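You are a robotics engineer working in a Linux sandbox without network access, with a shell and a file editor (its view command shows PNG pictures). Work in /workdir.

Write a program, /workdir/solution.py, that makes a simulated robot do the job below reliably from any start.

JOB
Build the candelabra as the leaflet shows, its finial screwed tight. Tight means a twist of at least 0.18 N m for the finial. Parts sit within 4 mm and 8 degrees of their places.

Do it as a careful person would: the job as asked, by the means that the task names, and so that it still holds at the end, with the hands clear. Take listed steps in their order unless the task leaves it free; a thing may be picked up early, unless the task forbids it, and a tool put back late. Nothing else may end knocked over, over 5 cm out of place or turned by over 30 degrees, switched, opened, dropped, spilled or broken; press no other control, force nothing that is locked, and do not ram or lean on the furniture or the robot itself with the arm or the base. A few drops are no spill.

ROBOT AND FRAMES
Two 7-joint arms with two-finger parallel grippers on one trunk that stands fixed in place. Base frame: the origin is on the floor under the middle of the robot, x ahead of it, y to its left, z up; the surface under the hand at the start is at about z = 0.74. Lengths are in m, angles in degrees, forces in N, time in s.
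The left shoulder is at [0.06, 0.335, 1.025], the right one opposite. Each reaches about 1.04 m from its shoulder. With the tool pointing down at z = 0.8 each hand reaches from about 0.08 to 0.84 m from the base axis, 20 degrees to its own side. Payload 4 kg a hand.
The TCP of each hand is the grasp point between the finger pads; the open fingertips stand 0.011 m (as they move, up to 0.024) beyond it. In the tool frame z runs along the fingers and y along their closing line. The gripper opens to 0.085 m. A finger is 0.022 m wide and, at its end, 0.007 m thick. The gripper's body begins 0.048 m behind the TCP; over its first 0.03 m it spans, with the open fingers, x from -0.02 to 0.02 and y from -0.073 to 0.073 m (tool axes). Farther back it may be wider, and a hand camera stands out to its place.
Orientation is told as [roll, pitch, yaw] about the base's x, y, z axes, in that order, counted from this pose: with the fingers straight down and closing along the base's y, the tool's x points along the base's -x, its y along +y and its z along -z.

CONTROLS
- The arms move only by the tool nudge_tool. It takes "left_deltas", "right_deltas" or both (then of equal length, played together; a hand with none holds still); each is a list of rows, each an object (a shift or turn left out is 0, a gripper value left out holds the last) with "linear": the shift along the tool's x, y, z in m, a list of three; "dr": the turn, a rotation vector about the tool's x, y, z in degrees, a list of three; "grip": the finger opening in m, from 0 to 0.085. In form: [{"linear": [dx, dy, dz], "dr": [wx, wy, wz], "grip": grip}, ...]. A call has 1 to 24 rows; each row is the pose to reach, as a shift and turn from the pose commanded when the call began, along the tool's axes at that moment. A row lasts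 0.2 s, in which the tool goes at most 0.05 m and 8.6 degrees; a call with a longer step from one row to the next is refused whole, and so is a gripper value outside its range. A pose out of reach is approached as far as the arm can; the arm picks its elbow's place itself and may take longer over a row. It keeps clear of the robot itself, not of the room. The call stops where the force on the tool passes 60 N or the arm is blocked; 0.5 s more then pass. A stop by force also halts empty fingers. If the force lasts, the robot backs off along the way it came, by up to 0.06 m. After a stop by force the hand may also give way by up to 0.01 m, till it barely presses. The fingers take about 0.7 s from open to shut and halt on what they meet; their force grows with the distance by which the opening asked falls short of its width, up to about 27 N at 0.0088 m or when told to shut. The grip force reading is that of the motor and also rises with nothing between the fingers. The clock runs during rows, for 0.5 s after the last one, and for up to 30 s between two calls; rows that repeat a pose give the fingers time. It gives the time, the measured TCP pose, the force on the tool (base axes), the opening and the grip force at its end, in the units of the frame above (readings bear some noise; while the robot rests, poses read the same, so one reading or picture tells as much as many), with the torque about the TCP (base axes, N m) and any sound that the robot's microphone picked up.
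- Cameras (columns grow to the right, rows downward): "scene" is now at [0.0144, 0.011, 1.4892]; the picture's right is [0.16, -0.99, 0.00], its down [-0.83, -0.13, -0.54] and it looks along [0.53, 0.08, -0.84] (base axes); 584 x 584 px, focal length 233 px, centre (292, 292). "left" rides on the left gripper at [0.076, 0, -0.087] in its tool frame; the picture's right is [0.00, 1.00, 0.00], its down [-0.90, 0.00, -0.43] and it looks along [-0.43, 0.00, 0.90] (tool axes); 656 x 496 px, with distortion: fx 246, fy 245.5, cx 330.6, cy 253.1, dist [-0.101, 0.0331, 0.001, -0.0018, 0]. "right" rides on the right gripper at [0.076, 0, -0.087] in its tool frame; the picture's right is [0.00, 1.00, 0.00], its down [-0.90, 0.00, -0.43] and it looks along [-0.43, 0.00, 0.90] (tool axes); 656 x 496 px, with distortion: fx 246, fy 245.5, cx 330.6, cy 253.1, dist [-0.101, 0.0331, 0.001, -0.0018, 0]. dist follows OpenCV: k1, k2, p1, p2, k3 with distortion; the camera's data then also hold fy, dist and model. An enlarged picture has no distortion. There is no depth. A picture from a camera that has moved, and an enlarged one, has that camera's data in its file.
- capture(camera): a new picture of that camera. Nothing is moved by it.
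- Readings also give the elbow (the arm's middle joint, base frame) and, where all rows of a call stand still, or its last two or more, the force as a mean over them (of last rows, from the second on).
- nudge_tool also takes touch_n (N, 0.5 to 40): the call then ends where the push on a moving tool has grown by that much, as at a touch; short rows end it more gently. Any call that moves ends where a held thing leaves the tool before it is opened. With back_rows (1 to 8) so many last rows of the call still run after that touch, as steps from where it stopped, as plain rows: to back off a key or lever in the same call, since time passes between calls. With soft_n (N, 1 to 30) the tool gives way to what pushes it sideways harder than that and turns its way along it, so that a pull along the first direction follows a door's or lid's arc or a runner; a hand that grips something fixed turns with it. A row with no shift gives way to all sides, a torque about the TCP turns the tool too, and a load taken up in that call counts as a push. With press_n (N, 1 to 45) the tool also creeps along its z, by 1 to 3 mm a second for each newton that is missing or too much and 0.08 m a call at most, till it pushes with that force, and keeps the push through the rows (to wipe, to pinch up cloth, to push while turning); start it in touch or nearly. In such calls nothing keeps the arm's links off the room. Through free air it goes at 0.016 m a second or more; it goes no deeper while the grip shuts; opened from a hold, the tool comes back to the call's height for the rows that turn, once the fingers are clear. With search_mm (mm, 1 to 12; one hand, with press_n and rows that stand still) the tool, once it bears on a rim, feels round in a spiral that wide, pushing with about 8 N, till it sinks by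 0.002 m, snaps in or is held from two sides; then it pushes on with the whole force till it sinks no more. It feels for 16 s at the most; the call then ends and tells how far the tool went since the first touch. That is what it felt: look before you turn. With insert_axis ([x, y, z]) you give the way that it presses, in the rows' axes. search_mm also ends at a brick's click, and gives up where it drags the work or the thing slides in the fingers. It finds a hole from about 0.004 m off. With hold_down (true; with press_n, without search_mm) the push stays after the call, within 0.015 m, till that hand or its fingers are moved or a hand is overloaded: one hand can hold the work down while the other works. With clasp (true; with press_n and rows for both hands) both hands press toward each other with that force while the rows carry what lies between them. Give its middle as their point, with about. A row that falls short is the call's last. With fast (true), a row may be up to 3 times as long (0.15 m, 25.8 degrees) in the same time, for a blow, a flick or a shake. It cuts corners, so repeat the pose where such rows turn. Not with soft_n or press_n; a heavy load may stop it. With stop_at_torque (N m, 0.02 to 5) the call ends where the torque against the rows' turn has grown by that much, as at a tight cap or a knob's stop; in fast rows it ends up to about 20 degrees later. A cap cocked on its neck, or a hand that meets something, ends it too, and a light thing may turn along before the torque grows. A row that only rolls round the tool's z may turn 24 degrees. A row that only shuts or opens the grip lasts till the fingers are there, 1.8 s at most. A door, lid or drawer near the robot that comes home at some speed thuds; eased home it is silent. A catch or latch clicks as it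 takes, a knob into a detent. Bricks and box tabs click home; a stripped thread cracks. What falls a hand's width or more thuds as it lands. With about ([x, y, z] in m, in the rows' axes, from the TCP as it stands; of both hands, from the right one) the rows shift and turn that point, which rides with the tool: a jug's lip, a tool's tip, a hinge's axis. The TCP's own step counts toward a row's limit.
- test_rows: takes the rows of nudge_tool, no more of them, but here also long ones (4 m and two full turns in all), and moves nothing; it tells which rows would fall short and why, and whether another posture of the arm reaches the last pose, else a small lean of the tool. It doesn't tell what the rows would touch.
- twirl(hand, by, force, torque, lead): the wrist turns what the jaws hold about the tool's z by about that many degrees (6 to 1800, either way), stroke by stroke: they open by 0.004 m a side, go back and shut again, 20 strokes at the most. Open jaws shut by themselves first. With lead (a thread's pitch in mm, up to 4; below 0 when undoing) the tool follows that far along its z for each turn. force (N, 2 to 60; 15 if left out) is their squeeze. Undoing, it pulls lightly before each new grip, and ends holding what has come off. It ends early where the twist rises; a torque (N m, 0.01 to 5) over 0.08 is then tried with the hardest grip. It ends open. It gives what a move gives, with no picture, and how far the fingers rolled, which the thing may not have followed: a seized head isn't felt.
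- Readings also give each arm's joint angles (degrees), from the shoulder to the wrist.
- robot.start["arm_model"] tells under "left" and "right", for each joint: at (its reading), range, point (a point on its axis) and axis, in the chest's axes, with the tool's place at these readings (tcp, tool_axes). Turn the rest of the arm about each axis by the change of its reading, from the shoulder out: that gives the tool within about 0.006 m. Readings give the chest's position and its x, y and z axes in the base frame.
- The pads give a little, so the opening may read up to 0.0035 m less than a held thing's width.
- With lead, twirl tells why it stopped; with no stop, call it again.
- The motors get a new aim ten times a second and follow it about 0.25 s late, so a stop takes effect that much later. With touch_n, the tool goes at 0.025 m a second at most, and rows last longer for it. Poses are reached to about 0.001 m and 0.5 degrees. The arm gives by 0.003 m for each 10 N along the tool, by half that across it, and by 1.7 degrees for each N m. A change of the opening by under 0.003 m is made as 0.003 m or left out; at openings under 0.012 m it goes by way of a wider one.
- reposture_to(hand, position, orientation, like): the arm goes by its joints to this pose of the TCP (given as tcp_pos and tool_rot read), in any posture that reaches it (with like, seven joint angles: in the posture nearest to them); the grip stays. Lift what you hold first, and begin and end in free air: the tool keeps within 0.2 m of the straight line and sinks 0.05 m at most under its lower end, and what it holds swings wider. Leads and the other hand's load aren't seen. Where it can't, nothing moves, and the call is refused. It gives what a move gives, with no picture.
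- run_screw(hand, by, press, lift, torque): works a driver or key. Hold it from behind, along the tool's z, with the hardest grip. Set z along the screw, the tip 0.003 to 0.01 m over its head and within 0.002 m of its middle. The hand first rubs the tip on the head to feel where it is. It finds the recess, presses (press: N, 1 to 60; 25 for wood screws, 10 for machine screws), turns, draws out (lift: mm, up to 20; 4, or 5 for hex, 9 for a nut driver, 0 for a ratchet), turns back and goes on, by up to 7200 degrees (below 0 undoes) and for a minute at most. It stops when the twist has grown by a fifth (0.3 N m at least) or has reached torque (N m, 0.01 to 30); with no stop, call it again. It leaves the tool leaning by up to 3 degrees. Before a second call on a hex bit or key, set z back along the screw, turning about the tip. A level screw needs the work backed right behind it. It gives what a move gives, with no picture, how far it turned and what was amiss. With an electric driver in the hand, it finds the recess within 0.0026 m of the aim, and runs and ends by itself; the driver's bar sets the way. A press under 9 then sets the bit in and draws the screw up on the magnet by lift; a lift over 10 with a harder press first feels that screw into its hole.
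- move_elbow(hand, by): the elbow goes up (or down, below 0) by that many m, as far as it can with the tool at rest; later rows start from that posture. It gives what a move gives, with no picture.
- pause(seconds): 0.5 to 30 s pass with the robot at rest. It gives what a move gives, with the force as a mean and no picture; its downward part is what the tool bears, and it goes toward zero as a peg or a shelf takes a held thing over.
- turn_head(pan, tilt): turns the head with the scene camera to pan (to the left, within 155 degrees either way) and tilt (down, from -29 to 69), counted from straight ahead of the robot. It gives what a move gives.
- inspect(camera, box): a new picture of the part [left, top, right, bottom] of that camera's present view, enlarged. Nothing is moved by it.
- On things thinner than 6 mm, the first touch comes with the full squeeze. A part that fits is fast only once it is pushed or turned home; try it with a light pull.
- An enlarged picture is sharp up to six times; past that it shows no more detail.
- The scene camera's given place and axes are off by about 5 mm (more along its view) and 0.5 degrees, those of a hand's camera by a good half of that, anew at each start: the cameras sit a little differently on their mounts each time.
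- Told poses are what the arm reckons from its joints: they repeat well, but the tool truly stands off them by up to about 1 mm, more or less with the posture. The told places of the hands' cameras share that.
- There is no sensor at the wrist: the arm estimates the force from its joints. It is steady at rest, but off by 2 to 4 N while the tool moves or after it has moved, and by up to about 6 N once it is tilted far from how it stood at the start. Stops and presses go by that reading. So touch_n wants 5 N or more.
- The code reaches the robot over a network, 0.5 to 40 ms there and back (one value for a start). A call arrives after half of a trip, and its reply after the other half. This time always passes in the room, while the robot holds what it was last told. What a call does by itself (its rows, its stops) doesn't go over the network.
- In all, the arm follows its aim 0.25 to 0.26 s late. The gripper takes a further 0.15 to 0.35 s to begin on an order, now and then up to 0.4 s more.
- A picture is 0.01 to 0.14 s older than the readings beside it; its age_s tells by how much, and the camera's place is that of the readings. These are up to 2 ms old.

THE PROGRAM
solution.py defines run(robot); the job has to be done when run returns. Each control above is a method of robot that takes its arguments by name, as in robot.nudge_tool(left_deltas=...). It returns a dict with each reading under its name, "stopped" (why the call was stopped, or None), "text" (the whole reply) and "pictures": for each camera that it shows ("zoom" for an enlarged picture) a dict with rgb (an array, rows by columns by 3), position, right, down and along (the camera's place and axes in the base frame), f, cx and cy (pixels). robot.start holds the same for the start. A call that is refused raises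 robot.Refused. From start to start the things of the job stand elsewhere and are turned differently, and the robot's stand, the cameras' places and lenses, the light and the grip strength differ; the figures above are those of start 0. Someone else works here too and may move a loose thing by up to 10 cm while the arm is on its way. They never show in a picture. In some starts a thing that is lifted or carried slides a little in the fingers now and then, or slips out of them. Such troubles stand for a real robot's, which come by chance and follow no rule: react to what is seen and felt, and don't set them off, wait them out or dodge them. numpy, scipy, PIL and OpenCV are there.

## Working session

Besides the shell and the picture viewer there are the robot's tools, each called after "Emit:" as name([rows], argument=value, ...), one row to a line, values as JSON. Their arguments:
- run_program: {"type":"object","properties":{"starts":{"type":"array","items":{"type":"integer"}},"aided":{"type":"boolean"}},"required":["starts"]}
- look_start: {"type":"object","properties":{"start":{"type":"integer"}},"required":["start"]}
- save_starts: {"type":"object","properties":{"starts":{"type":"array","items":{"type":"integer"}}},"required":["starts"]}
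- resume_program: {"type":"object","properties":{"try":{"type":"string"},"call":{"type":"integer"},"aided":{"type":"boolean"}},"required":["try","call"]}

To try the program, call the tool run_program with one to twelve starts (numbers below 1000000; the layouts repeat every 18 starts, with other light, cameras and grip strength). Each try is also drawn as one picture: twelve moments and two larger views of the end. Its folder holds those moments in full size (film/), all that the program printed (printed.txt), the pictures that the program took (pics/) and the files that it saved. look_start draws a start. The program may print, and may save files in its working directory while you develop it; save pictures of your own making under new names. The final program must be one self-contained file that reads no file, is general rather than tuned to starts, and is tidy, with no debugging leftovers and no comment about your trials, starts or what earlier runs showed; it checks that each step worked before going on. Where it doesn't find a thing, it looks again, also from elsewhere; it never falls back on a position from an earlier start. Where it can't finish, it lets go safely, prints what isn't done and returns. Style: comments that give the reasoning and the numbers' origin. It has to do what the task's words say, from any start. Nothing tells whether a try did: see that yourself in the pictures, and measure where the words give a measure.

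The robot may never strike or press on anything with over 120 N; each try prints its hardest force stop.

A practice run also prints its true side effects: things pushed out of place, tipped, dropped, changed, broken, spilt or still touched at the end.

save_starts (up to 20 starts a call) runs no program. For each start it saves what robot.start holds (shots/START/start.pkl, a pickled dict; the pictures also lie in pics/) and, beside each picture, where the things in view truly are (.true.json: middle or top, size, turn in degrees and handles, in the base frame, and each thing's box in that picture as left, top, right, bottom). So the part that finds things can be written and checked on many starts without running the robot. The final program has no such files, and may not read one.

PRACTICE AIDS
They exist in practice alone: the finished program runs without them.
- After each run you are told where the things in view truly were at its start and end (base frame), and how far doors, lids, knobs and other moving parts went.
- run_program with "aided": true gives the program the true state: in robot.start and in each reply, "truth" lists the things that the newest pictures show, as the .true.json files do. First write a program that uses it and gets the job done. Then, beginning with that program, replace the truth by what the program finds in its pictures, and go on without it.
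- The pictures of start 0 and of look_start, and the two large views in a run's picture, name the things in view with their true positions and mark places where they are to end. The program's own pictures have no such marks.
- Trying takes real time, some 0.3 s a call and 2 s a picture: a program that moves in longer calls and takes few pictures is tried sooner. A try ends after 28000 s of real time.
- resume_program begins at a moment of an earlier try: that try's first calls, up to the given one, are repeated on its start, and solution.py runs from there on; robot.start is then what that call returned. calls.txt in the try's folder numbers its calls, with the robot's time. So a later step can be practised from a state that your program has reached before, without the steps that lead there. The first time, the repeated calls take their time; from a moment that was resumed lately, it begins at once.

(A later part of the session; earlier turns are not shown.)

```bash
cd /workdir; cat dev/src/80_job.py
```

```text
# ---------------------------------------------------------------- the job

QUARTER = sorted(range(-40, 41, 10), key=abs)  # turns that cover the hub's quarter-turn symmetry


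class Job(Bench):

    def __init__(self, robot):
        super().__init__(robot)
        self.ready = False  # whether the things are found and the cameras calibrated
        self.tight = False  # whether the finial has been screwed down
        self.troubles = 0   # how many there have been since the last part went in
        self.used = []      # the spots where parts have been set down

    # -------- choosing what to do

    def reach(self, point):
        """The level distance of a point from the nearer shoulder."""
        return min(np.hypot(*(point[:2] - hand.shoulder[:2])) for hand in self.hands)

    def hub_turn(self):
        """The hub's heading at which the arms will be in easy reach and over nothing else."""
        around = cKDTree(Room([t for t in self.things if t.shape not in (FOOT, BALL, HUB, FINIAL, RACK)]).points[:, :2])

        def cost(yaw):
            cups = self.foot.T[:3, 3] + 0.112 * np.array([along(yaw + 90 * k) for k in range(4)])
            return max(0, max(map(self.reach, cups)) - 0.6) + 0.5 * max(0, 0.08 - around.query(cups[:, :2])[0].min())

        return min(range(0, 90, 5), key=cost)

    def seats(self, thing):
        """The goals at which a part can be built in: each free place, at each turn that suits it."""
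        goals = []
        for place in (p for p in self.places if p.shape is thing.shape and not p.part):
            T = pose(place.T[:3, 3], rot(Z, self.hub_turn())) if thing.shape is HUB else place.T
            spins = {ARM: (0,), HUB: range(0, 360, 90)}.get(thing.shape, ROUND)
            # Far candles first: later the arm would have to reach over the near ones.
            nearness = 3 * (1 - self.reach(T[:3, 3])) * (thing.shape is CANDLE)
            goals += [(T @ turn(Z, spin), place, nearness) for spin in spins]
        return goals

    def free_room(self, thing):
        """A function that tells how far a point (x, y) is from other things and from the table's edge."""
        tree = cKDTree(Room(self.others(thing)).points[:, :2])
        return lambda xy: min(tree.query(xy)[0], cv2.pointPolygonTest(self.table, tuple(xy), True))

    def spots(self, thing, standing):
        """Goals on free stretches of the table that are in easy reach: upright, or lying as it does now."""
        shape, room, rated = thing.shape, self.free_room(thing), []
        size = 0.02 if shape is CANDLE and standing else shape.radius
        for xy in itertools.product(np.arange(0.25, 0.72, 0.03), np.arange(-0.45, 0.46, 0.03)):
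            if (free := room(xy)) > 0.02 + min(size, 0.035):
                reach = [np.hypot(*(xy - hand.shoulder[:2])) for hand in self.hands]
                under_the_arms = np.hypot(*(xy - self.foot.middle[:2])) < 0.16 + size
                # A spot that was used before may be the reason why the part has to be moved again.
                again = sum(np.hypot(*(xy - other)) < 0.1 for other in self.used)
                rated.append((8 * max(0.06 + size - free, 0) + 3 * max(abs(min(reach) - 0.5) - 0.1, 0) + under_the_arms
                              + 0.5 * again + np.hypot(*(xy - thing.middle[:2])), max(reach) < 0.68, xy))
        chosen = []
        for cost, shared, xy in sorted(rated):  # closer together where a part can pass from hand to hand
            if all(np.hypot(*np.subtract(xy, other)) > (0.04 if shared else 0.08) for _, other in chosen):
                chosen.append((cost, xy))
        up, around = shape.upright if standing else thing.T[2, :3], Room(self.others(thing))
        goals = [(resting(shape, up, yaw, xy), None, cost) for cost, xy in chosen for yaw in ROUND]
        return [goal for goal in goals if around.distance(apply(goal[0], shape.cloud[::4])) > 0.018]

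    def twirl_strain(self, hand, axis):
        """How awkward it is for a hand to hold the finial straight over the start of the thread."""
        return hand.strain_about(hand.compose(np.r_[axis[:2], TABLE + 0.186], -Z, 0))

    def stands(self, foot):
        """Goals for the foot at which the finial can be twirled and to which the straight way is free."""
        room, goals = self.free_room(foot), []
        for bearing in ROUND:
            for distance in np.arange(0.01, 0.2, 0.01):
                T = shifted(foot.T, distance * along(bearing))
                if room(T[:2, 3]) < 0.078:  # its radius is 0.07
                    break
                strain = min(self.twirl_strain(hand, T[:3, 3]) for hand in self.hands)
                if strain < 0.7:
                    goals.append((T, None, strain + 10 * distance))
        return goals

    def onward(self, thing, goals, finals):
        """Those goals on the table from which a part could go on to one of the final ones, with that cost added."""
        if not goals or not finals:
            return []
        poses, ends = (np.array([goal[0] for goal in some]) for some in (goals, finals))
        room, costs = Room(self.others(thing)), np.full(len(goals), np.inf)
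        grips = [grip for grip in grips_of(Thing(thing.shape, poses[0])) if grip.fine or finals[0][1] is None]
        for hand, grip in itertools.product(self.hands, grips):
            puts = ends @ grip.tool
            strains = hand.strain_about(puts)
            for k in np.argsort(strains)[:4]:
                if np.isfinite(strains[k]) and room.clearance(hand, puts[k], grip.width + 0.009) > 3 * MM:
                    costs = np.minimum(costs, hand.strain_about(poses @ grip.tool) + strains[k] + grip.cost)
                    break
        return [(T, None, cost + more) for (T, _, cost), more in zip(goals, costs) if np.isfinite(more)]

    def first_plan(self, thing, goals):
        """The best plan that the robot itself thinks it can follow."""
        room = Room(self.others(thing))
        for plan in itertools.islice(plans(self.hands, thing, goals, self.others(thing), self.troubles), 30):
            hand, lift = plan.hand, plan.lift(plan.pick)
            if hand.held is thing:
                there, start = [], hand.tool
            elif there := next(Room(self.things).routes(hand, hand.tool, hand.hover(plan.pick), plan.opening), None):
                there, start = [*there, plan.pick, lift[0]], lift[1]
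            else:
                log("  no way there", hand.side)
                continue
            load = apply(inverse(plan.grip.tool), thing.shape.cloud)
            carry = next(room.routes(hand, start, plan.over(plan.put), plan.grip.width, load), None)
            if carry:
                self.make_room(hand)
                if hand.can_follow([*there, start, *carry, plan.put, hand.hover(plan.put)]):
                    return plan
            if not carry: log("  no carry", hand.side)
        return None

    def plan_in(self, thing):
        return self.first_plan(thing, self.stands(thing) if thing.shape is FOOT else self.seats(thing))

    def plan_aside(self, thing):
        """Stand a part up on a free spot, or else lay it where it can be stood up."""
        return self.first_plan(thing, self.spots(thing, True)) or self.first_plan(thing, self.spots(thing, False))

    def plan_any(self, thing):
        """Build a part in; else stand it where that can be done; else lay it where it can be stood up."""
        if plan := self.plan_in(thing):
            return plan
        upright = self.spots(thing, True)
        plan = self.first_plan(thing, self.onward(thing, upright, self.seats(thing)))
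        if plan or thing.tilt < 35:
            return plan
        return self.first_plan(thing, upright) or self.first_plan(thing, self.onward(thing, self.spots(thing, False), upright))

    def overhung(self):
        """The loose parts that a hand couldn't reach straight from above once the arms are in."""
        arms = cKDTree(np.concatenate([apply(p.T, ARM.cloud) for p in self.places if p.shape is ARM])[:, :2])
        return [t for t in self.loose() if t.shape is not ARM and arms.query(t.middle[:2])[0] < 0.075]

    def choices(self, shape):
        """The things that might be taken next toward a part of this shape, and how each is to be planned for."""
        if shape is FOOT:
            parts = [self.foot]
        else:
            # The parts nearest to the foot go first, before the candelabra spreads over them.
            parts = sorted(self.loose(shape), key=lambda t: np.linalg.norm(t.middle - self.foot.middle))
        if shape is ARM and len(self.built) == 4:
            for thing in self.overhung():
                yield thing, self.plan_aside
        for thing in parts:
            yield thing, self.plan_in if shape is FOOT else self.plan_any
        for part in parts:  # they are hemmed in
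            neighbours = [t for t in self.near(part, 0.07 + shape.radius) if t in self.loose()]
            for thing in sorted(neighbours, key=lambda t: np.linalg.norm(t.middle - part.middle)):
                yield thing, self.plan_aside

    # -------- taking and setting down

    def grasp(self, plan, planner):
        """Look at a thing from just above and close the fingers on it. Returns the plan that was followed."""
        thing, looked = plan.thing, False
        for _ in range(5):
            hand, hover = plan.hand, plan.hand.hover(plan.pick)
            log("plan", thing.shape.name, hand.side, "tilt", round(angle(plan.pick[:3, 2], -Z)), round(angle(plan.put[:3, 2], -Z)), "roll", round(hand.roll(plan.pick)), round(hand.roll(plan.put)), "open", round(plan.opening, 3), round(plan.release, 3), "cost", round(plan.cost, 2), "to", np.round(plan.goal[:3, 3], 3), bool(plan.place), "rise", round(plan.rise[2], 3))
            distance, degrees = apart(hand.tool, hover)
            if looked and distance < 0.035 and degrees < 32:
                break
            self.travel(hand, hover, plan.opening)
            if not self.close_look(hand, thing):
                self.gone.append(Thing(thing.shape, thing.T))
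                raise Trouble(f"the {thing.shape.name} isn't where it was")
            plan, looked = planner(thing), True
            if plan is None:
                raise Trouble(f"the {thing.shape.name} can't be taken as it lies")
        else:
            raise Trouble(f"no grip on the {thing.shape.name} bears a closer look")
        hand.move([hover, backed(plan.pick, 0.05)], 0.025, plan.opening)
        hand.move([plan.pick], 0.005, touch_n=8)
        hand.set_fingers(0)
        log("  gripped", hand.opening, posture_text(hand))
        if not hand.grips(plan.grip.width):
            hand.set_fingers(plan.opening)
            raise Trouble(f"the fingers didn't close on the {thing.shape.name}")
        return plan

    def take(self, plan):
        """Lift a thing that has been grasped, and bring it to its goal."""
        hand, plan.thing.setbacks = plan.hand, 0
        hand.held, hand.grip, hand.hold = plan.thing, plan.grip, inverse(plan.grip.tool)
        up, back = plan.lift(hand.tool)
        hand.move([up], 0.008)
        hand.move([back], 0.02)
        self.deliver(plan)

    def shift_foot(self, plan):
        """The foot is so heavy that the arm gives by 8 mm. It is raised just clear and set down in one move."""
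        hand, by, up = plan.hand, (plan.goal - self.foot.T)[:3, 3] * (1, 1, 0), 0.014 * Z
        path = [shifted(hand.tool, shift) for shift in (0, up, up + by, by)]
        try:
            hand.play(steps(path, max(4 * MM, (np.linalg.norm(by) + 0.03) / 20), 8))
        finally:
            self.foot.T = pose(np.r_[(hand.tool @ inverse(plan.grip.tool))[:2, 3], TABLE])
            self.let_go(hand, plan.release)
        self.measure(hand.look(self.foot.cloud), self.foot)

    def lower(self, hand, goal, entry):
        """Bring the held part down onto a goal until it touches, slowly at the mouth and at the seat."""
        put, up = goal @ inverse(hand.hold), goal[:3, 2] if entry else Z
        hand.move([shifted(put, up * (entry + 0.02)), shifted(put, up * (entry + 4 * MM))], 0.015)
        log("  above", np.round((hand.tool[:3, 3] - put[:3, 3]) * 1e3, 1))
        # The arm stops 0.25 s late and is 3.3 N/mm stiff: at 1 mm a row it adds 4 N to the 6 N of the touch.
        mouth = np.arange(entry + 2.5 * MM, max(entry - 5 * MM, 3 * MM), -1.5 * MM)
        shaft = np.arange(entry - 8 * MM, 4 * MM, -4 * MM)
        heights = np.r_[mouth, shaft, np.arange(3 * MM, -2.1 * MM, -1 * MM)]
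        stopped = hand.play([shifted(put, up * h) for h in heights], touch_n=6)
        log("  lowered", np.round((hand.tool[:3, 3] - put[:3, 3]) * 1e3, 1), stopped and stopped[30:62], hand.readings[hand.side + "_wrist_force"], posture_text(hand))
        self.check_hold(hand)

    @staticmethod
    def check_hold(hand):
        if not hand.grips(hand.grip.width):
            raise Trouble(f"the {hand.held.shape.name} has slipped in the fingers")

    @staticmethod
    def let_go(hand, opening):
        """Open the fingers and draw them back; the part stays where it was held."""
        hand.held = None
        hand.set_fingers(opening)
        hand.move([backed(hand.tool, 0.03), hand.hover(hand.tool)], 0.02)

    @staticmethod
    def nearest_turn(thing, goal):
        """A round part fits at any turn about its axis: keep the one it has."""
        if thing.shape is ARM:
            return goal
        return pose(goal[:3, 3], swing(thing.T[:3, 2], goal[:3, 2]) @ thing.T[:3, :3])

    def deliver(self, plan):
        """Carry the held part to its goal, and aim by one picture that shows them both."""
        hand, thing, place = plan.hand, plan.thing, plan.place
        self.travel(hand, plan.over(plan.put))
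        target = place.base.part.cloud if place else apply(plan.goal, thing.shape.cloud)
        view = hand.look(np.r_[thing.cloud, target])
        seen = self.in_hand(hand, view)
        distance, degrees = apart(inverse(hand.hold), plan.grip.tool)
        if distance > 5 * MM or degrees > 6 or (place and not present_grip(hand).fine):
            log("  SLID", round(distance * 1e3, 1), round(degrees, 1))
            return  # it has slid too far for this plan's clearances
        if place is None:
            keep(view, [(thing.shape, thing.T)], "down_" + thing.shape.name)
            self.set_down(plan, seen)
        elif seen:
            self.measure(view, place.base.part)
            self.insert(plan)
        else:
            thing.setbacks += 2

    def set_down(self, plan, seen):
        """If the part wasn't seen in the fingers, it may hang lower, and the table is felt for from higher up."""
        hand, thing = plan.hand, plan.thing
        goal = self.nearest_turn(thing, plan.goal)
        self.lower(hand, goal, 0 if seen else 0.02)
        if seen and (thing.T - goal)[2, 3] > 4 * MM:
            raise Trouble(f"something is in the way where the {thing.shape.name} was to be set down")
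        self.let_go(hand, plan.release)
        self.used.append(thing.middle[:2])

    # -------- building in

    def measure(self, view, base, turns=None):
        """Fit a built part, and carry the rest of the candelabra along. A hub is tried at `turns`, if given."""
        others = skins([t for t in self.built if t is not base] + [hand.held for hand in self.hands if hand.held])
        # Foot and hub stand level at known heights; an arm hangs in its socket with some play.
        sigma = spread((3, 3, 0.3), 1) if base.shape is ARM else spread((3, 3, 0.01), (0.01, 0.01, 3 if turns else 0.01))
        T, quality = max((fit_pose(base.shape, [view], base.T @ turn(Z, degrees), sigma, others=others, tries=10, enough=0.5)
                          for degrees in turns or (0,)), key=lambda f: f[1])
        log("  base", base.shape.name, np.round((T - base.T)[:3, 3] * 1e3, 1), round(apart(T, base.T)[1], 1), "at", np.round(T[:3, 3], 4), "q", round(quality, 2))
        keep(view, [(base.shape, T)] + [(h.held.shape, h.held.T) for h in self.hands if h.held], "over_" + base.shape.name, others)
        if quality < 0.3:
            raise Trouble(f"the {base.shape.name} isn't where it was")
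        if base.shape is ARM:
            move, riders = T @ inverse(base.T), [p.part for p in self.places[1:] if p.part and p.base.part is base]
        else:
            move, riders = pose((T - base.T)[:3, 3] * (1, 1, 0)), self.built
        for thing in riders:
            thing.T = move @ thing.T
        base.T = T

    def insert(self, plan):
        """Lower the held part into its place, and ease it in if it catches. If that fails, lift it out again."""
        hand, thing, place = plan.hand, plan.thing, plan.place
        goal = self.nearest_turn(thing, place.T)
        up = goal[:3, 2]
        # The finial comes to rest on the start of the thread, 7.5 mm above its seat.
        home = 2.5 * MM + (7.5 * MM if thing.shape is FINIAL else 0)

        def height():
            self.check_hold(hand)
            return (thing.T - goal)[2, 3]

        self.lower(hand, goal, place.entry)
        for radius in (0, 1.5 * MM, 2.5 * MM):
            before = height()
            if before < home:
                break
            # Rocking about its axis frees a peg that has wedged; circling finds a hole from its rim.
            circling = radius * (before > place.entry - 6 * MM)
            swings = [shifted(turn(up, 2 * np.sin(k * np.pi / 3), thing.T[:3, 3]) @ hand.tool, circling * along(30 * k))
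                      for k in range(1, 13 if circling else 6)]
            hand.press(swings + [hand.tool] * 2, -up, 6)
            log("  ROCKED", radius, np.round((thing.T - goal)[:3, 3] * 1e3, 1))
            if home < height() < place.entry - 6 * MM:
                # 9 N is about half of what tips the candelabra when it bears on a cup.
                hand.press([hand.tool] * int(np.clip(height() / MM, 6, 24)), -up, 9)
                log("  PRESSED", np.round((thing.T - goal)[:3, 3] * 1e3, 1))
        if height() > home or np.hypot(*(thing.T - goal)[:2, 3]) > 4 * MM:
            thing.setbacks += 1
            log("  SETBACK")
            hand.move([shifted(hand.tool, up * (place.entry + 0.015 - height()))], 0.008)
            return
        place.part = thing
        if thing.shape is FINIAL:
            return self.screw(hand)
        self.let_go(hand, plan.release)
        if not self.examine([hand.look(cube(thing.middle, 0.7 * thing.shape.radius))], place):
            raise Trouble(f"the {thing.shape.name} doesn't sit in its place")

    def screw(self, hand):
        """Twirl the finial down its six turns, until the twist is well over the 0.18 N m asked for."""
        hub, finial = self.places[2].part, self.places[3]
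        hand.held, stopped = None, None
        for _ in range(6):
            reply = hand.call("twirl", hand=hand.side, by=1800, force=20, torque=0.3, lead=1.25)
            log("TWIRL", reply.get("fingers rolled"), reply["stopped"], np.round(hand.tool[:3, 3], 4))
            if stopped := reply["stopped"]:
                break
        self.let_go(hand, 0.044)
        view = hand.look(cube(finial.part.middle, 0.045))
        self.measure(view, hub, QUARTER)  # the finial may have dragged it round
        self.tight = self.examine([view], finial) and "torque" in (stopped or "")
        if not self.tight:
            raise Trouble("the finial isn't tight")

    def screw_again(self):
        """Bring the open fingers down round a finial that stands on the rod, and screw on."""
        finial = self.places[3].part
        hand = min(self.hands, key=lambda hand: self.twirl_strain(hand, finial.middle))
        self.travel(hand, hand.hover(hand.compose(finial.middle + 0.013 * Z, -Z, 0)), 0.044)
        self.measure(hand.look(cube(finial.middle, 0.045)), self.places[2].part)
        grip = hand.compose(np.r_[self.foot.middle[:2], finial.T[2, 3] + 0.043], -Z, 0)
        hand.move([backed(grip, 0.04), grip], 0.005, touch_n=8)
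        self.screw(hand)

    def examine(self, views, place):
        """See whether a place holds its part, and record that. A part that is there but askew counts as loose."""
        shape = place.shape
        thing = place.part or Thing(shape, place.T)
        others = skins([t for t in self.built if t is not thing])
        goal, spin = self.nearest_turn(thing, place.T), 15 if shape in (BALL, FINIAL, HUB) else 2
        T, quality = fit_pose(shape, views, goal, spread(1.5, (2, 2, spin)), others=others, tries=8, enough=shape.good)
        if quality < 0.7 * shape.good:
            for height in place.entry * np.array([0.5, 1]):
                perched = fit_pose(shape, views, shifted(goal, Z * height), spread(4, (8, 8, spin)), others=others,
                                   tries=10, enough=shape.good)
                T, quality = max((T, quality + 0.1), perched, key=lambda f: f[1])[0], max(quality, perched[1] - 0.1)
        off = apply(T, shape.centre) - apply(goal, shape.centre)
        log("  seated", shape.name, np.round(off * 1e3, 1), round(angle(T[:3, 2], goal[:3, 2]), 1), "q", round(quality, 2))
        keep(views[0], [(shape, T)], "seated_" + shape.name, others)
        there, upright = quality > 0.55 * shape.good, angle(T[:3, 2], goal[:3, 2]) < 7
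        seated = there and upright and np.linalg.norm(off) < 5 * MM
        threaded = there and upright and shape is FINIAL and np.hypot(*off[:2]) < 3 * MM and off[2] < place.entry
        thing.T = goal if seated and shape is not ARM else T
        place.part = thing if seated or threaded else None
        self.things = self.others(thing) + [thing] * bool(there)
        return seated

    def audit(self):
        """Look down on the candelabra from two sides, and bring the record of what is built up to date."""
        middle = self.foot.T[:3, 3] + 0.14 * Z
        hand, views = min(self.hands, key=lambda hand: self.twirl_strain(hand, middle)), []
        for roll in (-50, 50):
            self.travel(hand, self.viewpoint(hand, middle, 0.3, roll, (0.15, 0)), FULL)
            views.append(hand.look(cube(middle + 0.03 * Z, (0.11, 0.11, 0.08))))
        hub = self.places[2].part
        self.measure(views[0], self.foot)
        if hub:
            self.measure(views[0], hub, (0,) if len(self.built) > 4 else QUARTER)
        for place in self.places[1 + 2 * bool(hub):]:  # a hub at its height stands on the ball
            if place.base.part is None:
                self.things, place.part = self.others(place.part), None
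            elif place.part or place.shape in self.missing():
                self.examine(views, place)

    # -------- the course of the work

    def prepare(self):
        self.survey()
        self.sweep()
        if FOOT in self.missing():
            raise Trouble("the foot isn't to be found")
        self.places[0].part = self.foot or self.loose(FOOT)[0]
        feet = [self.calibrate(hand) for hand in self.hands[::-1]]
        self.head_error = (np.mean(feet, axis=0) - self.foot.T[:3, 3]) * (1, 1, 0)
        for thing in self.things:
            thing.T = shifted(thing.T, self.head_error)
        self.foot.T = pose(np.mean(feet, axis=0))
        self.table = self.table + self.head_error[:2].astype(np.float32)
        self.ready = True

    def wanted(self):
        """The shape that has to be handled next, if any."""
        if len(self.built) == 1 and min(self.twirl_strain(hand, self.foot.middle) for hand in self.hands) > 0.9:
            return FOOT
        return next((p.shape for p in self.places if not p.part or (p.shape is FINIAL and not self.tight)), None)

    def advance(self):
        """Take one part one stage further."""
        shape = self.wanted()
        for hand in self.hands:
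            hand.untangle()
        if hand := self.holder:
            thing = hand.held
            plan = (thing.shape is shape and thing.setbacks < 3 and self.plan_in(thing)) or self.plan_aside(thing)
            if not plan:
                raise Trouble(f"the {thing.shape.name} can't be put anywhere")
            return self.deliver(plan)
        if self.places[3].part and not self.tight:
            return self.screw_again()
        for thing, planner in self.choices(shape):
            if plan := planner(thing):
                return (self.shift_foot if thing is self.foot else self.take)(self.grasp(plan, planner))
        raise Trouble(f"no {shape.name} is to be found" if shape in self.missing() else f"no {shape.name} can be taken")

    def draw_back(self, hand):
        """Get a hand, and what it still holds, out from between the things."""
        if hand.held:
            hand.set_fingers(0)
            if hand.opening < 4 * MM:  # the part has fallen out
                hand.held = None
        room = Room(self.others(hand.held))
        if hand.held:
            hand.move([shifted(hand.tool, room.rise(hand.held))], 0.008)
        if room.clearance(hand, hand.tool, hand.opening) < 0.02:
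            hand.move([backed(hand.tool, 0.05)], 0.01)
        hand.untangle()

    def recover(self):
        """Bring the hands clear, and find out anew where everything is."""
        for hand in self.hands:
            with contextlib.suppress(Trouble):  # as far as it gets; the next move plans from there
                self.draw_back(hand)
        unseen = self.survey()
        if (hand := self.holder) and (plan := self.plan_aside(hand.held)):
            self.deliver(plan)
        if not self.holder:
            self.audit()
            self.sweep([thing.middle for thing in unseen])

    def leave(self, hand):
        """Set down what a hand still holds, on a free spot or else straight below, and park the hand."""
        with contextlib.suppress(Trouble):
            if hand.held and (plan := self.plan_aside(hand.held)):
                self.deliver(plan)
        with contextlib.suppress(Trouble):
            if hand.held:
                drop = hand.held.cloud[:, 2].min() - TABLE + 2 * MM
                hand.play(steps([hand.tool, shifted(hand.tool, -drop * Z)], 3 * MM, 8), touch_n=6)
                self.let_go(hand, min(hand.opening + 0.012, FULL))
            self.travel(hand, hand.park)

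    def build(self):
        """Work on until a last look finds all built, or until ten steps in a row have added nothing."""
        best = idle = 0
        troubled = done = False
        while idle < 10 and not done:
            if self.ready and not troubled and not self.holder: checkpoint(self)
            try:
                if not self.ready:
                    self.prepare()
                elif troubled:
                    self.recover()
                troubled = False
                if self.wanted():
                    self.advance()
                else:
                    self.audit()
                    done = not self.wanted()
            except Trouble as trouble:
                print("Looking again:", trouble)
                log("TROUBLE", trouble)
                troubled = True
                self.troubles += 1
            idle += 1
            if len(self.built) > best:
                best, idle, self.troubles = len(self.built), 0, 0
        for hand in sorted(self.hands, key=lambda hand: hand is not self.holder):
            self.leave(hand)
        undone = [f"place the {p.shape.name}" for p in self.places if not p.part] + ["tighten the finial"] * (not self.tight)
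        print("Not done: " + ", ".join(undone or ["the last check"]) + "." if not done else "The candelabra is built.")


def run(robot):
    Job(robot).build()
```

```bash
cd /workdir; cat dev/src/70_bench.py dev/src/95_dev.py; cat dev/lg.sh dev/mk.sh
```

```text
# ---------------------------------------------------------------- knowing where things are

KIT = {LEAFLET: 1, RACK: 1, BLOCK: 1, FOOT: 1, CANDLE: 4, HUB: 1, DISH: 4, ARM: 4, FINIAL: 1, BALL: 1}
FURNITURE = (LEAFLET, RACK, BLOCK)


def skins(things):
    return np.concatenate([t.skin for t in things if t.shape not in (BALL, LEAFLET)] + [np.zeros((0, 3))])


def cube(middle, half):
    return middle + half * np.array(list(itertools.product((-1, 1), repeat=3)))


class Bench:
    """The two hands, and what is known of the table and the things on it."""

    def __init__(self, robot):
        self.robot = robot
        readings = dict(robot.start)
        self.hands = [Hand(robot, readings, side) for side in ("left", "right")]
        self.places = places_of_the_leaflet()
        self.things = []
        self.table = None
        self.gone = []                 # things that a close look didn't find where they seemed to be
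        self.head_error = np.zeros(3)  # what has to be added to a place seen by the head camera

    @property
    def foot(self):
        return self.places[0].part

    @property
    def built(self):
        return [p.part for p in self.places if p.part]

    @property
    def holder(self):
        return next((hand for hand in self.hands if hand.held), None)

    def loose(self, shape=None):
        return [t for t in self.things if t not in self.built and t.shape not in FURNITURE and shape in (None, t.shape)]

    def others(self, thing):
        return [t for t in self.things if t is not thing]

    def near(self, thing, distance):
        return [t for t in self.others(thing) if all(t is not hand.held for hand in self.hands)
                and np.linalg.norm(t.middle - thing.middle) < distance + t.shape.radius]

    def missing(self):
        return [shape for shape, count in KIT.items() for _ in range(count - sum(t.shape is shape for t in self.things))]

    # -------- travelling

    def make_room(self, hand):
        """Only one hand is over the table at a time."""
        for other in self.hands:
            if other is not hand and apart(other.tool, other.park)[0] > 0.02:
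                self.travel(other, other.park)

    def travel(self, hand, goal, grip=None):
        """Bring a hand, and what it holds, to a pose."""
        if goal is not hand.park:
            self.make_room(hand)
        distance, degrees = apart(hand.tool, goal)
        if distance < 2 * MM and degrees < 1 and grip is None:
            return
        load = apply(hand.hold, hand.held.shape.cloud) if hand.held else None
        if self.things:
            routes = Room(self.others(hand.held)).routes(hand, hand.tool, goal, max(hand.opening, grip or 0), load)
            path = next(filter(hand.can_follow, itertools.islice(routes, 8)), None)
        else:
            path = steps(hand.route(hand.tool, goal, hand.park[2, 3]), 0.045, 8)
        if path is None:
            raise Trouble(f"no free way for the {hand.side} hand")
        hand.move(path, grip=grip)

    def viewpoint(self, hand, point, distance, roll=None, slant=(0.2, 0)):
        """A free pose, fingers down, with the camera about that far above a point.

        `slant` moves the camera along the tool's x and y, as a share of the distance.
        """
        room = Room(self.others(hand.held))
        roll = np.clip(hand.roll(hand.tool), -100, 100) if roll is None else roll
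        for more in (0, 0.05, 0.1, 0.15, 0.2):
            position = point + (distance + more + CAMERA[2]) * Z
            axes = hand.compose(hand.within_reach(position, -Z), -Z, roll)[:3, :2]
            T = hand.compose(hand.within_reach(position + axes @ (distance * np.array(slant) - CAMERA[:2]), -Z), -Z, roll)
            if room.clearance(hand, T, FULL) > 0.025:
                break
        return T

    # -------- finding things

    def search(self, view, shapes, ignored=()):
        """Add the things of these shapes that a view shows besides the known and the ignored ones."""
        finder = Finder(view)
        if self.table is None:
            self.table = finder.table_outline()
        for thing in [*self.things, *ignored]:
            finder.strike(thing.shape, thing.T)
        for shape in dict.fromkeys(shapes):
            found = []
            for holder in (t for t in self.things if shape is CANDLE and t.shape is BLOCK):
                # Candles in their block hide each other, so its holes are tried, the nearest first.
                holes = apply(holder.T, np.array([(x, 0, 6) for x in (-87, -29, 29, 87)]) * MM)
                for hole in sorted(holes, key=lambda p: np.linalg.norm(p - view.T[:3, 3])):
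                    T, quality = fit_pose(CANDLE, [view], pose(hole), spread(2, 0.5))
                    if finder.merit(CANDLE, T, quality) > 0.15 and len(found) < shapes.count(CANDLE):
                        found.append((T, 0))
                        finder.strike(CANDLE, T)
            found += finder.find(shape, shapes.count(shape) - len(found), self.table)
            self.things += [Thing(shape, T) for T, _ in found]
            log("found", shape.name, [(np.round(apply(T, shape.centre), 3).tolist(), round(m, 2)) for T, m in found])

    def head_view(self):
        """The whole table, pieced together from enlarged pictures of the head camera."""
        for hand in self.hands:
            self.travel(hand, hand.park)
        self.hands[0].call("turn_head", pan=3, tilt=56)
        tiles = [self.robot.inspect(camera="scene", box=[u, v, u + 150, v + 150])["pictures"]["zoom"]
                 for v in (150, 285) for u in (82, 217, 352)]
        view = View(mosaic(tiles), np.eye(4))
        view.T = shifted(view.T, self.head_error)
        return view

    def survey(self):
        """Find anew, with the head camera, all that isn't built in or held. Returns what is no longer seen."""
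        view = self.head_view()
        keep(view, [], "head")
        before, self.things = self.things, []
        self.search(view, FURNITURE)
        self.things += [t for t in before if t.shape in self.missing() and t.shape in FURNITURE]
        if not self.foot or not self.stands_still(view):
            self.search(view, [FOOT])
        for foot in self.loose(FOOT):
            if self.foot:
                self.things.remove(foot)
                self.follow_foot(view, foot.middle)
        self.things += self.built + [hand.held for hand in self.hands if hand.held]
        self.search(view, self.missing(), self.gone)
        unseen = []
        for old in (t for t in before if t not in self.things):
            same = [t for t in self.things if t.shape is old.shape and np.linalg.norm(t.middle - old.middle) < 8 * MM]
            if not same:
                unseen.append(old)
            elif apart(same[0].T, old.T)[1] < 15:
                same[0].T = old.T  # it may have been measured from near by
        return unseen

    def sweep(self, first=()):
        """Look for what is missing from above with the hands' cameras: at some points, then all over the table."""
        for x, y in [*(p[:2] for p in first), *itertools.product((0.38, 0.62), (0.39, 0.13, -0.13, -0.39))]:
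            if not self.missing():
                break
            hand, point = self.hands[int(y < 0)], np.array([x, y, TABLE])
            self.travel(hand, self.viewpoint(hand, point, 0.42), FULL)
            view = hand.look(cube(point, (0.19, 0.19, 0.02)))
            keep(view, [], "sweep")
            self.search(view, self.missing())

    def stands_still(self, view):
        others = skins([t for t in self.built if t is not self.foot])
        T, quality = fit_pose(FOOT, [view], self.foot.T, spread((3, 3, 0.3), 0.1), others=others)
        log("  foot still?", np.round((T - self.foot.T)[:3, 3] * 1e3, 1), round(quality, 2))
        return quality > 0.4 and apart(T, self.foot.T)[0] < 5 * MM

    def follow_foot(self, view, middle):
        """Carry what is built along to where the foot now stands, turned as the hub and arms show."""
        shift = (middle - self.foot.middle) * (1, 1, 0)
        finder = Finder(view)
        showing = [t for t in self.built if t.shape in (HUB, ARM)]

        def agreement(move):
            if len(showing) == 1:
                return fit_pose(HUB, [view], move @ showing[0].T, spread(1.5, (0.3, 0.3, 3)))[1]
            return sum(finder.scores(t.shape, move @ t.T, 1).max() for t in showing)

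        moves = [turn(Z, d, middle) @ pose(shift) for d in sorted(range(-180, 180, 4), key=abs)]
        move = max(moves[:23] if len(showing) == 1 else moves, key=agreement)
        for thing in self.built:
            thing.T = move @ thing.T

    def calibrate(self, hand):
        """Learn how a hand's camera really sits, from the foot seen with the wrist turned four ways."""
        for _ in range(3):
            views, seen = [], []
            for roll, slant in ((-125, (0.3, 0.35)), (-45, (-0.1, -0.3)), (35, (0, 0.3)), (125, (0.3, -0.35))):
                self.travel(hand, self.viewpoint(hand, self.foot.T[:3, 3], 0.28, roll * hand.sign, slant), FULL)
                views.append(hand.look(np.r_[cube(self.foot.T[:3, 3], (0.09, 0.09, 0)), self.foot.cloud]))
                seen.append(Finder(views[-1]).refine(FOOT, self.foot.T)[0][:3, 3])
            guess, others = np.mean(seen, axis=0), skins(self.near(self.foot, 0.1))

            def correction(x):
                return nudged(np.eye(4), x, np.eye(4))

            def place(x):
                return [inverse(v.told @ correction(x)) @ pose(np.r_[guess[:2], TABLE] + x[6:]) for v in views]

            x, quality = fit(FOOT, views, place, np.r_[spread(4, 0.4), 0.01, 0.01, 0.0004], None,
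                             [apply(inverse(v.T), others) for v in views], (9, 6, 4, 2.5, 1.5, 1, 0.6, 0.6))
            for v, T in zip(views, place(x)): keep(v, [(FOOT, v.T @ T)], "cal")
            log("calibrate", hand.side, np.round(x[:3] * 1e3, 1), np.round(np.degrees(x[3:6]), 2), np.round(guess + x[6:], 4), round(quality, 2))
            if quality > 0.45:
                hand.correction = correction(x)
                return np.r_[guess[:2] + x[6:8], TABLE]
            self.survey()
        raise Trouble("the foot can't be made out with the hand's camera")

    def locate(self, finder, thing, guess):
        """Fit a loose thing anew near a guess; returns the merit of the fit and the pose."""
        shape, view, others = thing.shape, finder.view, skins(self.near(thing, 0.1))
        T = finder.refine(shape, guess)[0]
        T, quality = fit_pose(shape, [view], T, shape.unrest, others=others, tries=6, enough=shape.good)
        if quality < shape.good and shape not in FURNITURE:  # it may rest on something
            freer = fit_pose(shape, [view], T, spread(4, 8), others=others, tries=12, enough=0.7)
            T, quality = max((T, quality + 0.08), freer, key=lambda f: f[1])
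        merit = finder.merit(shape, T, quality)
        log("  locate", shape.name, np.round((apply(T, shape.centre) - thing.middle) * 1e3, 1), "at", np.round(apply(T, shape.centre), 4), "tilt", round(angle(T[:3, 2], Z), 1), "q", round(quality, 2), "merit", round(merit, 2))
        return merit, T

    def close_look(self, hand, thing):
        """Look at a loose thing and its neighbours from where the hand is; tells whether it is still there."""
        view = hand.look(np.r_[cube(thing.middle, (0.09, 0.09, 0)), thing.cloud])
        finder, shape = Finder(view), thing.shape
        neighbours = self.near(thing, 0.07)
        for other in neighbours:
            share = view.shows(apply(finder.seen_from, other.cloud)).mean()
            if other not in self.built and share > (0.4 if other.shape in FURNITURE else 0.9):
                T, quality = fit_pose(other.shape, [view], other.T, other.shape.unrest, others=skins(self.near(other, 0.1)))
                if quality > other.shape.good and apart(T, other.T)[0] < 0.01:
                    other.T = T
        merit, T = self.locate(finder, thing, thing.T)
        if merit < 2 * shape.least:  # it may lie otherwise than it seemed from afar
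            for other in neighbours:
                finder.strike(other.shape, other.T)
            square = cv2.convexHull(cube(thing.middle, 0.04 + shape.radius)[:, :2].astype(np.float32))
            fits = [self.locate(finder, thing, guess) for guess, _ in copy.deepcopy(finder).find(shape, 1, square)]
            merit, T = max([(merit, T)] + fits, key=lambda f: f[0])
        keep(view, [(shape, T)] + [(t.shape, t.T) for t in neighbours], "look_" + shape.name)
        if merit > shape.least:
            thing.T = T
        return merit > shape.least

    def in_hand(self, hand, view):
        """Measure how the held part sits in the fingers, where it may have slid; tells whether that worked."""
        shape = hand.held.shape
        # It slides and swivels between the pads; out of their plane it can hardly turn.
        sigma = spread((2, 0.8, 3), (0.7, 4, 0.1 if hand.grip.fine else 1.5))
        T, quality = fit_pose(shape, [view], view.tool @ hand.hold, sigma, view.tool @ pose(Z * 0.01), tries=24, enough=shape.good)
        change = apart(hand.hold, inverse(view.tool) @ T)
        log("  in hand", shape.name, np.round((inverse(view.tool) @ T - hand.hold)[:3, 3] * 1e3, 1), round(change[1], 1), "q", round(quality, 2))
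        if quality < 0.5 * shape.good:
            keep(view, [(shape, T)], "lost_" + shape.name)
            return False
        hand.hold, hand.held.T = inverse(view.tool) @ T, T
        return True


import time, pickle, traceback
LOG = open("log.txt", "w")
KEPT = [0]
CLOCK = [None]
def log(*a):
    print(f"[{CLOCK[0].hands[0].readings['time'] if CLOCK[0] else 0:.0f} {time.process_time():.0f}]", *a, file=LOG, flush=True)
def keep(view, items, name, others=None):
    if name == "before": return
    KEPT[0] += 1
    im = view.rgb[:, :, ::-1]; im = np.clip(im * max(1, 110 / im.mean()), 0, 255).astype("u1").copy()
    for shape, T in items:
        C = inverse(view.T) @ T
        i, n, o = contour(shape, C, None if others is None else apply(inverse(view.T), others)); s = apply(C, shape.points[i]); k = view.shows(s)
        for p, oo in zip(view.project(s)[k], o[k]): cv2.circle(im, (int(p[0] * 8), int(p[1] * 8)), 6, (0, 255, 0) if oo else (255, 255, 0), -1, cv2.LINE_AA, 3)
    cv2.imwrite(f"k{KEPT[0]:03d}_{name}.jpg", im)
    d = dict(view.__dict__); d.pop("level"); d["rgb"] = view.rgb.astype("f2")
    pickle.dump((d, [(s.name, T) for s, T in items], [(t.shape.name, t.T) for t in CLOCK[0].things]), open(f"k{KEPT[0]:03d}_{name}.pkl", "wb"))
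    log("    kept", KEPT[0], name)
def posture_text(hand):
    T = hand.tool
    return f"q {hand.readings[hand.side + '_joint angles']} roll {hand.roll(T):.0f} elbow off {np.round(hand.readings[hand.side + '_elbow'] - hand.links(T[:3, 3], T[:3, 2])[1], 2)}"
_init = Bench.__init__
def _hooked(self, robot):
    _init(self, robot); CLOCK[0] = self
Bench.__init__ = _hooked
class Counter:
    def __init__(s, r): s.r, s.n, s.start, s.Refused = r, 0, r.start, r.Refused
    def __getattr__(s, name):
        def f(**k):
            s.n += 1
            return getattr(s.r, name)(**k)
        return f
def checkpoint(job):
    n = job.robot.n
    st = dict(things=[(t.shape.name, t.T) for t in job.things], places=[job.things.index(p.part) if p.part else None for p in job.places],
              table=job.table, head=job.head_error, corr=[h.correction for h in job.hands], readings={k: v for k, v in job.hands[0].readings.items() if k.startswith(("left", "right", "time"))}, n=n)
    pickle.dump(st, open(f"state{n}.pkl", "wb")); log("CHECKPOINT", n)
STATE = None
#STATE
if STATE:
    def _prepare(job):
        import base64
        st = pickle.loads(base64.b64decode(STATE)); S = {s.name: s for s in KIT}
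        job.things = [Thing(S[n], T) for n, T in st["things"]]
        for p, i in zip(job.places, st["places"]): p.part = None if i is None else job.things[i]
        if job.places[2].part:
            job.foot.T = pose(np.r_[job.foot.T[:2, 3], TABLE]); H = job.places[2].part; H.T = pose(np.r_[H.T[:2, 3], .85], rot(Z, heading(H.T[:3, 0])))
        job.tight = bool(job.places[3].part); job.ready = True
        job.table, job.head_error = st["table"], st["head"]
        for h, c in zip(job.hands, st["corr"]): h.correction = c
    Job.prepare = _prepare
_run = run
def run(robot):
    robot = Counter(robot)
    if STATE:
        import base64
        st = pickle.loads(base64.b64decode(STATE)); robot.start = st["readings"]; robot.n = st["n"]
    try: _run(robot)
    except Exception:
        log(traceback.format_exc()); print(traceback.format_exc()[-400:])
#!/bin/sh
# lg.sh RUN : condensed log
grep -v -E "kept|CHECKPOINT|  above" /workdir/runs/$1/log.txt | sed -E 's/ q \[[^]]*\]//; s/ elbow off.*//; s/ +/ /g; s/the force on the tool changed by/touch/; s/\[ /[/g; s/^\[([0-9]+) [0-9]+\]/\1/' | cut -c1-${2:-150}
#!/bin/sh
# mk.sh [RUN CALL] : development build, optionally with a saved state
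cd /workdir/dev; cat src/*.py > ../solution.py
if [ -n "$1" ]; then python3 -c "
import base64;s=open('../solution.py').read()
open('../solution.py','w').write(s.replace('#STATE','STATE='+repr(base64.b64encode(open('../runs/$1/state$2.pkl','rb').read()))))"; fi
python3 -m py_compile ../solution.py && wc -l ../solution.py
```

```bash
cd /workdir; cat dev/src/10_geometry.py dev/src/20_shapes.py dev/src/25_gripper.py
```

```text
import contextlib
import copy
import heapq
import itertools

import cv2
import numpy as np
from scipy.spatial import cKDTree
from scipy.spatial.transform import Rotation

MM = 0.001
TABLE = 0.74                      # height of the table top, from the task
X, Y, Z = np.eye(3)
DOWN = np.diag([-1.0, 1.0, -1.0])  # the tool's axes at roll = pitch = yaw = 0


# ---------------------------------------------------------------- poses (4 x 4 matrices)

def unit(v):
    v = np.asarray(v, float)
    return v / (np.linalg.norm(v, axis=-1, keepdims=True) + 1e-12)


def pose(position=(0, 0, 0), axes=np.eye(3)):
    T = np.eye(4)
    T[:3, :3], T[:3, 3] = axes, position
    return T


def rot(axis, degrees):
    return cv2.Rodrigues(unit(axis) * np.radians(degrees))[0]


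def turn(axis, degrees, about=(0, 0, 0)):
    R = rot(axis, degrees)
    return pose(about - R @ about, R)


def inverse(T):
    return pose(-T[:3, :3].T @ T[:3, 3], T[:3, :3].T)


def apply(T, points):
    return np.asarray(points) @ T[:3, :3].T + T[:3, 3]


def shifted(T, by):
    return pose(T[:3, 3] + by, T[:3, :3])


def rotation_vector(R):
    """In degrees."""
    return Rotation.from_matrix(R[:3, :3]).as_rotvec(degrees=True)


def angle(a, b):
    return np.degrees(np.arccos(np.clip(unit(a) @ unit(b), -1, 1)))


def swing(a, b):
    """The least rotation that takes direction a to direction b."""
    axis = np.cross(a, b)
    return rot(axis if np.linalg.norm(axis) > 1e-9 else np.cross(a, [0.6, 0.48, 0.64]), angle(a, b))


def heading(v):
    return np.degrees(np.arctan2(v[1], v[0]))


def along(degrees):
    return rot(Z, degrees) @ X


def nudged(T, x, frame):
    """T shifted by x[:3] and turned by x[3:] (radians) along and about the axes of a frame."""
    step = pose(x[:3], cv2.Rodrigues(np.asarray(x[3:6], float))[0])
    return frame @ step @ inverse(frame) @ T


def spread(mm, degrees):
    """Six standard deviations for nudged()."""
    return np.r_[np.broadcast_to(mm, 3) * MM, np.radians(np.broadcast_to(degrees, 3))]


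def thinned(points, spacing):
    _, keep = np.unique(np.round(points / spacing).astype(int), axis=0, return_index=True)
    return points[keep]


# ---------------------------------------------------------------- shapes of the things

def lathe(profile, sides=48, at=(0, 0, 0)):
    """Rings of (radius, height), listed with the material to their left."""
    a = np.arange(sides) * 2 * np.pi / sides
    return np.array([np.c_[r * np.cos(a), r * np.sin(a), np.full(sides, z)] for r, z in profile]) + at


def prism(profile, at=(0, 0, 0)):
    """Rectangular rings of (half length, half width, height)."""
    return np.array([[(a, b, z), (-a, b, z), (-a, -b, z), (a, -b, z)] for a, b, z in profile]) + at


def block(length, width, bottom, top, at=(0, 0, 0)):
    a, b = length / 2, width / 2
    return prism([(0, 0, bottom), (a, b, bottom), (a, b, top), (0, 0, top)], at)


def tube(path, radius, sides=24):
    """A round bar along a path of (x, z)."""
    centre = np.array([(x, 0, z) for x, z in path], float)
    legs = unit(np.diff(centre, axis=0))
    across = np.cross(Y, unit(np.r_[legs[:1], legs] + np.r_[legs, legs[-1:]]))
    a = np.arange(sides)[:, None] * 2 * np.pi / sides
    return np.array([c + radius * (np.cos(a) * u + np.sin(a) * Y) for c, u in zip(centre, across)])


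class Shape:
    """A surface made of stacks of rings (mm), kept as short pieces of edge and as points.

    An edge shows in a picture where one of its two faces turns away from the camera, or where
    they meet in a crease. `unseen` stacks, such as clear glass, count for collisions alone.
    """

    def __init__(self, name, stuff, stacks, unseen=(), pitch=1.2, crease=42):
        self.name, self.stuff, self.pitch = name, stuff, pitch * MM
        stacks = [np.asarray(s, float) * MM for s in stacks]
        edges = np.concatenate([self._edges(s) for s in stacks])
        start, run, left, right = edges.transpose(1, 0, 2)
        length = np.linalg.norm(run, axis=1)
        pieces = np.ceil(length / self.pitch - 1e-6).astype(int)
        owner = np.repeat(np.arange(len(pieces)), pieces)
        share = (np.arange(len(owner)) - np.repeat(np.cumsum(pieces) - pieces, pieces) + 0.5) / pieces[owner]
        self.points = start[owner] + share[:, None] * run[owner]
        self.tangents, self.lengths = unit(run)[owner], length[owner] / pieces[owner]
        self.left, self.right = left[owner], right[owner]
        self.crease = np.sum(self.left * self.right, axis=1) < np.cos(np.radians(crease))
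        self.skin = np.concatenate([self._skin(s) for s in stacks])
        hull = np.concatenate([self.skin] + [self._skin(np.asarray(s, float) * MM) for s in unseen])
        self.cloud = thinned(hull, 2.5 * self.pitch)
        self.centre = (hull.min(0) + hull.max(0)) / 2
        self.radius = np.linalg.norm(hull - self.centre, axis=1).max()
        self.rims = {}

    @staticmethod
    def _edges(V):
        """Start, run and the two face normals of each edge of a stack."""
        W = np.roll(V, -1, axis=1)
        N = unit(np.cross(W[1:] - V[:-1], V[1:] - W[:-1]))
        round_ = np.stack([V, W - V, np.r_[N[:1], N], np.r_[N, N[-1:]]], axis=2)
        upward = np.stack([V[:-1], V[1:] - V[:-1], np.roll(N, 1, axis=1), N], axis=2)
        return np.r_[round_.reshape(-1, 4, 3), upward.reshape(-1, 4, 3)]

    def _skin(self, V):
        points = []
        for lower, upper in zip(V[:-1], V[1:]):
            for s in np.linspace(0, 1, 2 + int(np.linalg.norm(upper - lower, axis=1).max() / self.pitch)):
                ring = lower + s * (upper - lower)
                run = np.roll(ring, -1, axis=0) - ring
                count = 1 + int(np.linalg.norm(run, axis=1).max() / self.pitch)
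                points += [ring + run * k / count for k in range(count)]
        return thinned(np.concatenate(points), 0.7 * self.pitch)


def socket(quarter):
    mouth = prism([(6.4, 5.3, 26), (6.1, 5, 26), (5.2, 4.1, 25), (5.2, 4.1, 20)], (20.6, 0, 0))
    return mouth @ rot(Z, 90 * quarter).T


# All sizes are in mm, measured on enlarged pictures of the parts. Each part's origin is the
# middle of its underside (for an arm: of its peg), with z up as it is built in.
FOOT = Shape("foot", "brass", [
    lathe([(0, 0), (70, 0), (70, 6.9), (50.4, 17), (50.4, 17.7), (30, 26), (11, 40), (11, 50), (17.1, 55.2),
           (17.1, 59.7), (4, 59.7)], 72),
    lathe([(4, 59.7), (4, 147), (3, 148), (0, 148)], 24)], pitch=1.6)
BALL = Shape("ball", "glass", [
    lathe([(4.4, 1.5), (5.9, 0), (14, 0), (14, 4), (21, 12), (25, 21), (25, 29), (21, 38), (14, 46), (14, 50),
           (5.9, 50), (4.4, 48.5), (4.4, 47)], 12)], crease=15)
HUB = Shape("hub", "brass", [
    lathe([(0, 0), (23, 0), (29.7, 6), (29.7, 26), (4.4, 26), (4.4, 20)], 72), *map(socket, range(4))])
FINIAL = Shape("finial", "brass", [
    lathe([(4.4, 4), (4.4, 1.3), (5.7, 0), (10.5, 0), (10.5, 16), (9.5, 16)]),
    lathe([(10.5, 16), (7.5, 20.2), (13, 28.3), (13, 42.5), (1.7, 60), (0, 60)], 8)], crease=25)
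ARM = Shape("arm", "brass", [
    block(9.9, 7.7, 0, 20.6), block(12, 12, 20.6, 31.5),
    tube([(1.5, 30), (9.7, 42), (18.8, 45.3), (27.9, 44.8), (40.3, 33.7), (50.9, 15), (66.2, 6.1), (82.6, 10.5),
          (90.5, 22.7), (91, 29)], 4.8),
    lathe([(5, 27.2), (18, 33.7), (18, 35.8), (13.4, 35.8), (13.4, 59.3), (12.7, 60), (11.3, 60), (10.3, 59),
           (10.3, 45)], at=(91, 0, 0))])
DISH = Shape("dish", "gilt", [lathe([(26.5, 17), (26.5, 15.3), (29.7, 15.3), (29.7, 17), (26.5, 17)], 72)],
             [lathe([(14, 0), (20, 0), (29.5, 8), (29.5, 15)])])
CANDLE = Shape("candle", "white", [
    lathe([(0, 0), (9, 0), (10, 1), (10, 100), (2.2, 103.7), (5, 112), (0.8, 128), (0, 128)], 36)])

# The things that are no part of the candelabra, and must stay where they are.
RACK = Shape("rack", "wood", [block(240, 140, 0, 4), block(240, 32, 4, 26, (0, 44.6, 0)),
                              block(240, 15.5, 4, 9, (0, -23.4, 0))], pitch=3)
BLOCK = Shape("block", "wood", [block(230, 44, 0, 31)], pitch=2.5)
LEAFLET = Shape("leaflet", "gilt", [block(3, 424, 0, 302) @ rot(Y, 30).T],
                [np.array([[(a, 212, z), (b, 212, z), (b, -212, z), (a, -212, z)] for a, b, z in
                           ((220, 0, 0), (155, 150, 262))])], pitch=4)

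ROUND = range(0, 360, 15)
for S, rests, unrest, choices, marks in [
        (FOOT, [(Z, [0])], spread((5, 5, 0.3), 0.1), 1, [(0, 0, 0)]),
        (BALL, [(Z, [0, 10, 20])], spread((4, 4, 0.5), (0.3, 0.3, 8)), 3, [(0, 0, 0)]),
        (HUB, [(Z, range(0, 90, 15))], spread((4, 4, 0.5), (0.3, 0.3, 10)), 3, [(30, 0, 0)]),
        (FINIAL, [(Z, [0]), (rot(Z, 22.5) @ X, ROUND)], spread((4, 4, 0.5), (5, 5, 10)), 6, [(0, 0, 0), (0, 0, 60)]),
        (ARM, [(rot(X, lean) @ Z, ROUND) for lean in (0, -22, 22, -85, 85)], spread(4, 10), 10, [(0, 0, 0), (91, 0, 60)]),
        (DISH, [(Z, [0])], spread((4, 4, 0.5), 0.3), 2, [(0, 0, 0)]),
        (CANDLE, [(Z, [0]), (X, ROUND)], spread(4, (1, 1, 5)), 4, [(0, 0, 0), (0, 0, 128)]),
        (RACK, [(Z, range(0, 360, 12))], spread((5, 5, 0.5), (0.1, 0.1, 3)), 4, [(100, 0, 0)]),
        (BLOCK, [(Z, range(0, 180, 10))], spread((5, 5, 0.5), (0.1, 0.1, 3)), 2, [(100, 0, 0)]),
        (LEAFLET, [(Z, range(-60, 61, 10))], spread((8, 8, 0.5), (0.1, 0.1, 3)), 1, [(0, 100, 0), (0, -100, 0)])]:
    S.rests, S.unrest, S.choices, S.marks = rests, unrest, choices, np.array(marks) * MM
    S.upright, S.least, S.good = Z, 0.15, 0.6
ARM.upright = rot(Y, -2.3) @ Z
BALL.least, BALL.good = 0.1, 0.5


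# ---------------------------------------------------------------- the gripper's shape

FULL = 0.085                           # the widest opening
CAMERA = np.array([0.076, 0, -0.087])  # the hand camera's place in the tool frame


def fingertip(opening):
    """How far the tips stand beyond the TCP. They swing on 57 mm links: 11 mm open, 24 mm shut."""
    return np.sqrt(0.05715 ** 2 - (opening / 2 - 0.005) ** 2) - 0.0328


def finger_boxes(opening):
    """Boxes (low corner, high corner; tool frame) round the pads, their links and the palm."""
    y, tip = opening / 2, fingertip(opening)
    side = [((-0.011, y, tip - 0.038), (0.011, y + 0.0075, tip)),
            ((-0.009, y + 0.007, tip - 0.038), (0.009, y + 0.015, tip - 0.006)),
            ((-0.020, y - 0.001, tip - 0.052), (0.020, y + 0.034, tip - 0.036)),
            ((-0.020, 0.75 * y, -0.048), (0.020, y / 2 + 0.054, tip - 0.052))]
    boxes = side + [((a, -e, c), (d, -b, f)) for (a, b, c), (d, e, f) in side]
    return np.array(boxes + [((-0.02, -0.073, -0.1), (0.02, 0.073, -0.048))])


def hand_boxes(opening):
    """The same with the camera, the fittings and the wrist, as the other hand's camera sees them."""
    rest = np.array([((38, -16, -128), (99, 16, -83)), ((-57, -20, -121), (-29, 20, -82)),
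                     ((-38, -38, -240), (38, 38, -100)), ((30, -56, -166), (79, 56, -140)),
                     ((-50, -50, -355), (50, 50, -240))]) * MM
    return np.r_[finger_boxes(opening), rest]


def gap(boxes, T, points, most=0.03):
    """How far boxes at a pose stay from points, up to `most`; below 0 if they hold any."""
    local = apply(inverse(T), points)
    local = local[np.all((local > boxes[:, 0].min(0) - most) & (local < boxes[:, 1].max(0) + most), axis=1)]
    for low, high in boxes:
        most = np.maximum(low - local, local - high).max(1).min(initial=most)
    return most


def headroom(boxes, T):
    """How far boxes at a pose stay above the table."""
    return np.minimum(boxes[:, 0] * T[2, :3], boxes[:, 1] * T[2, :3]).sum(1).min() + T[2, 3] - TABLE
```

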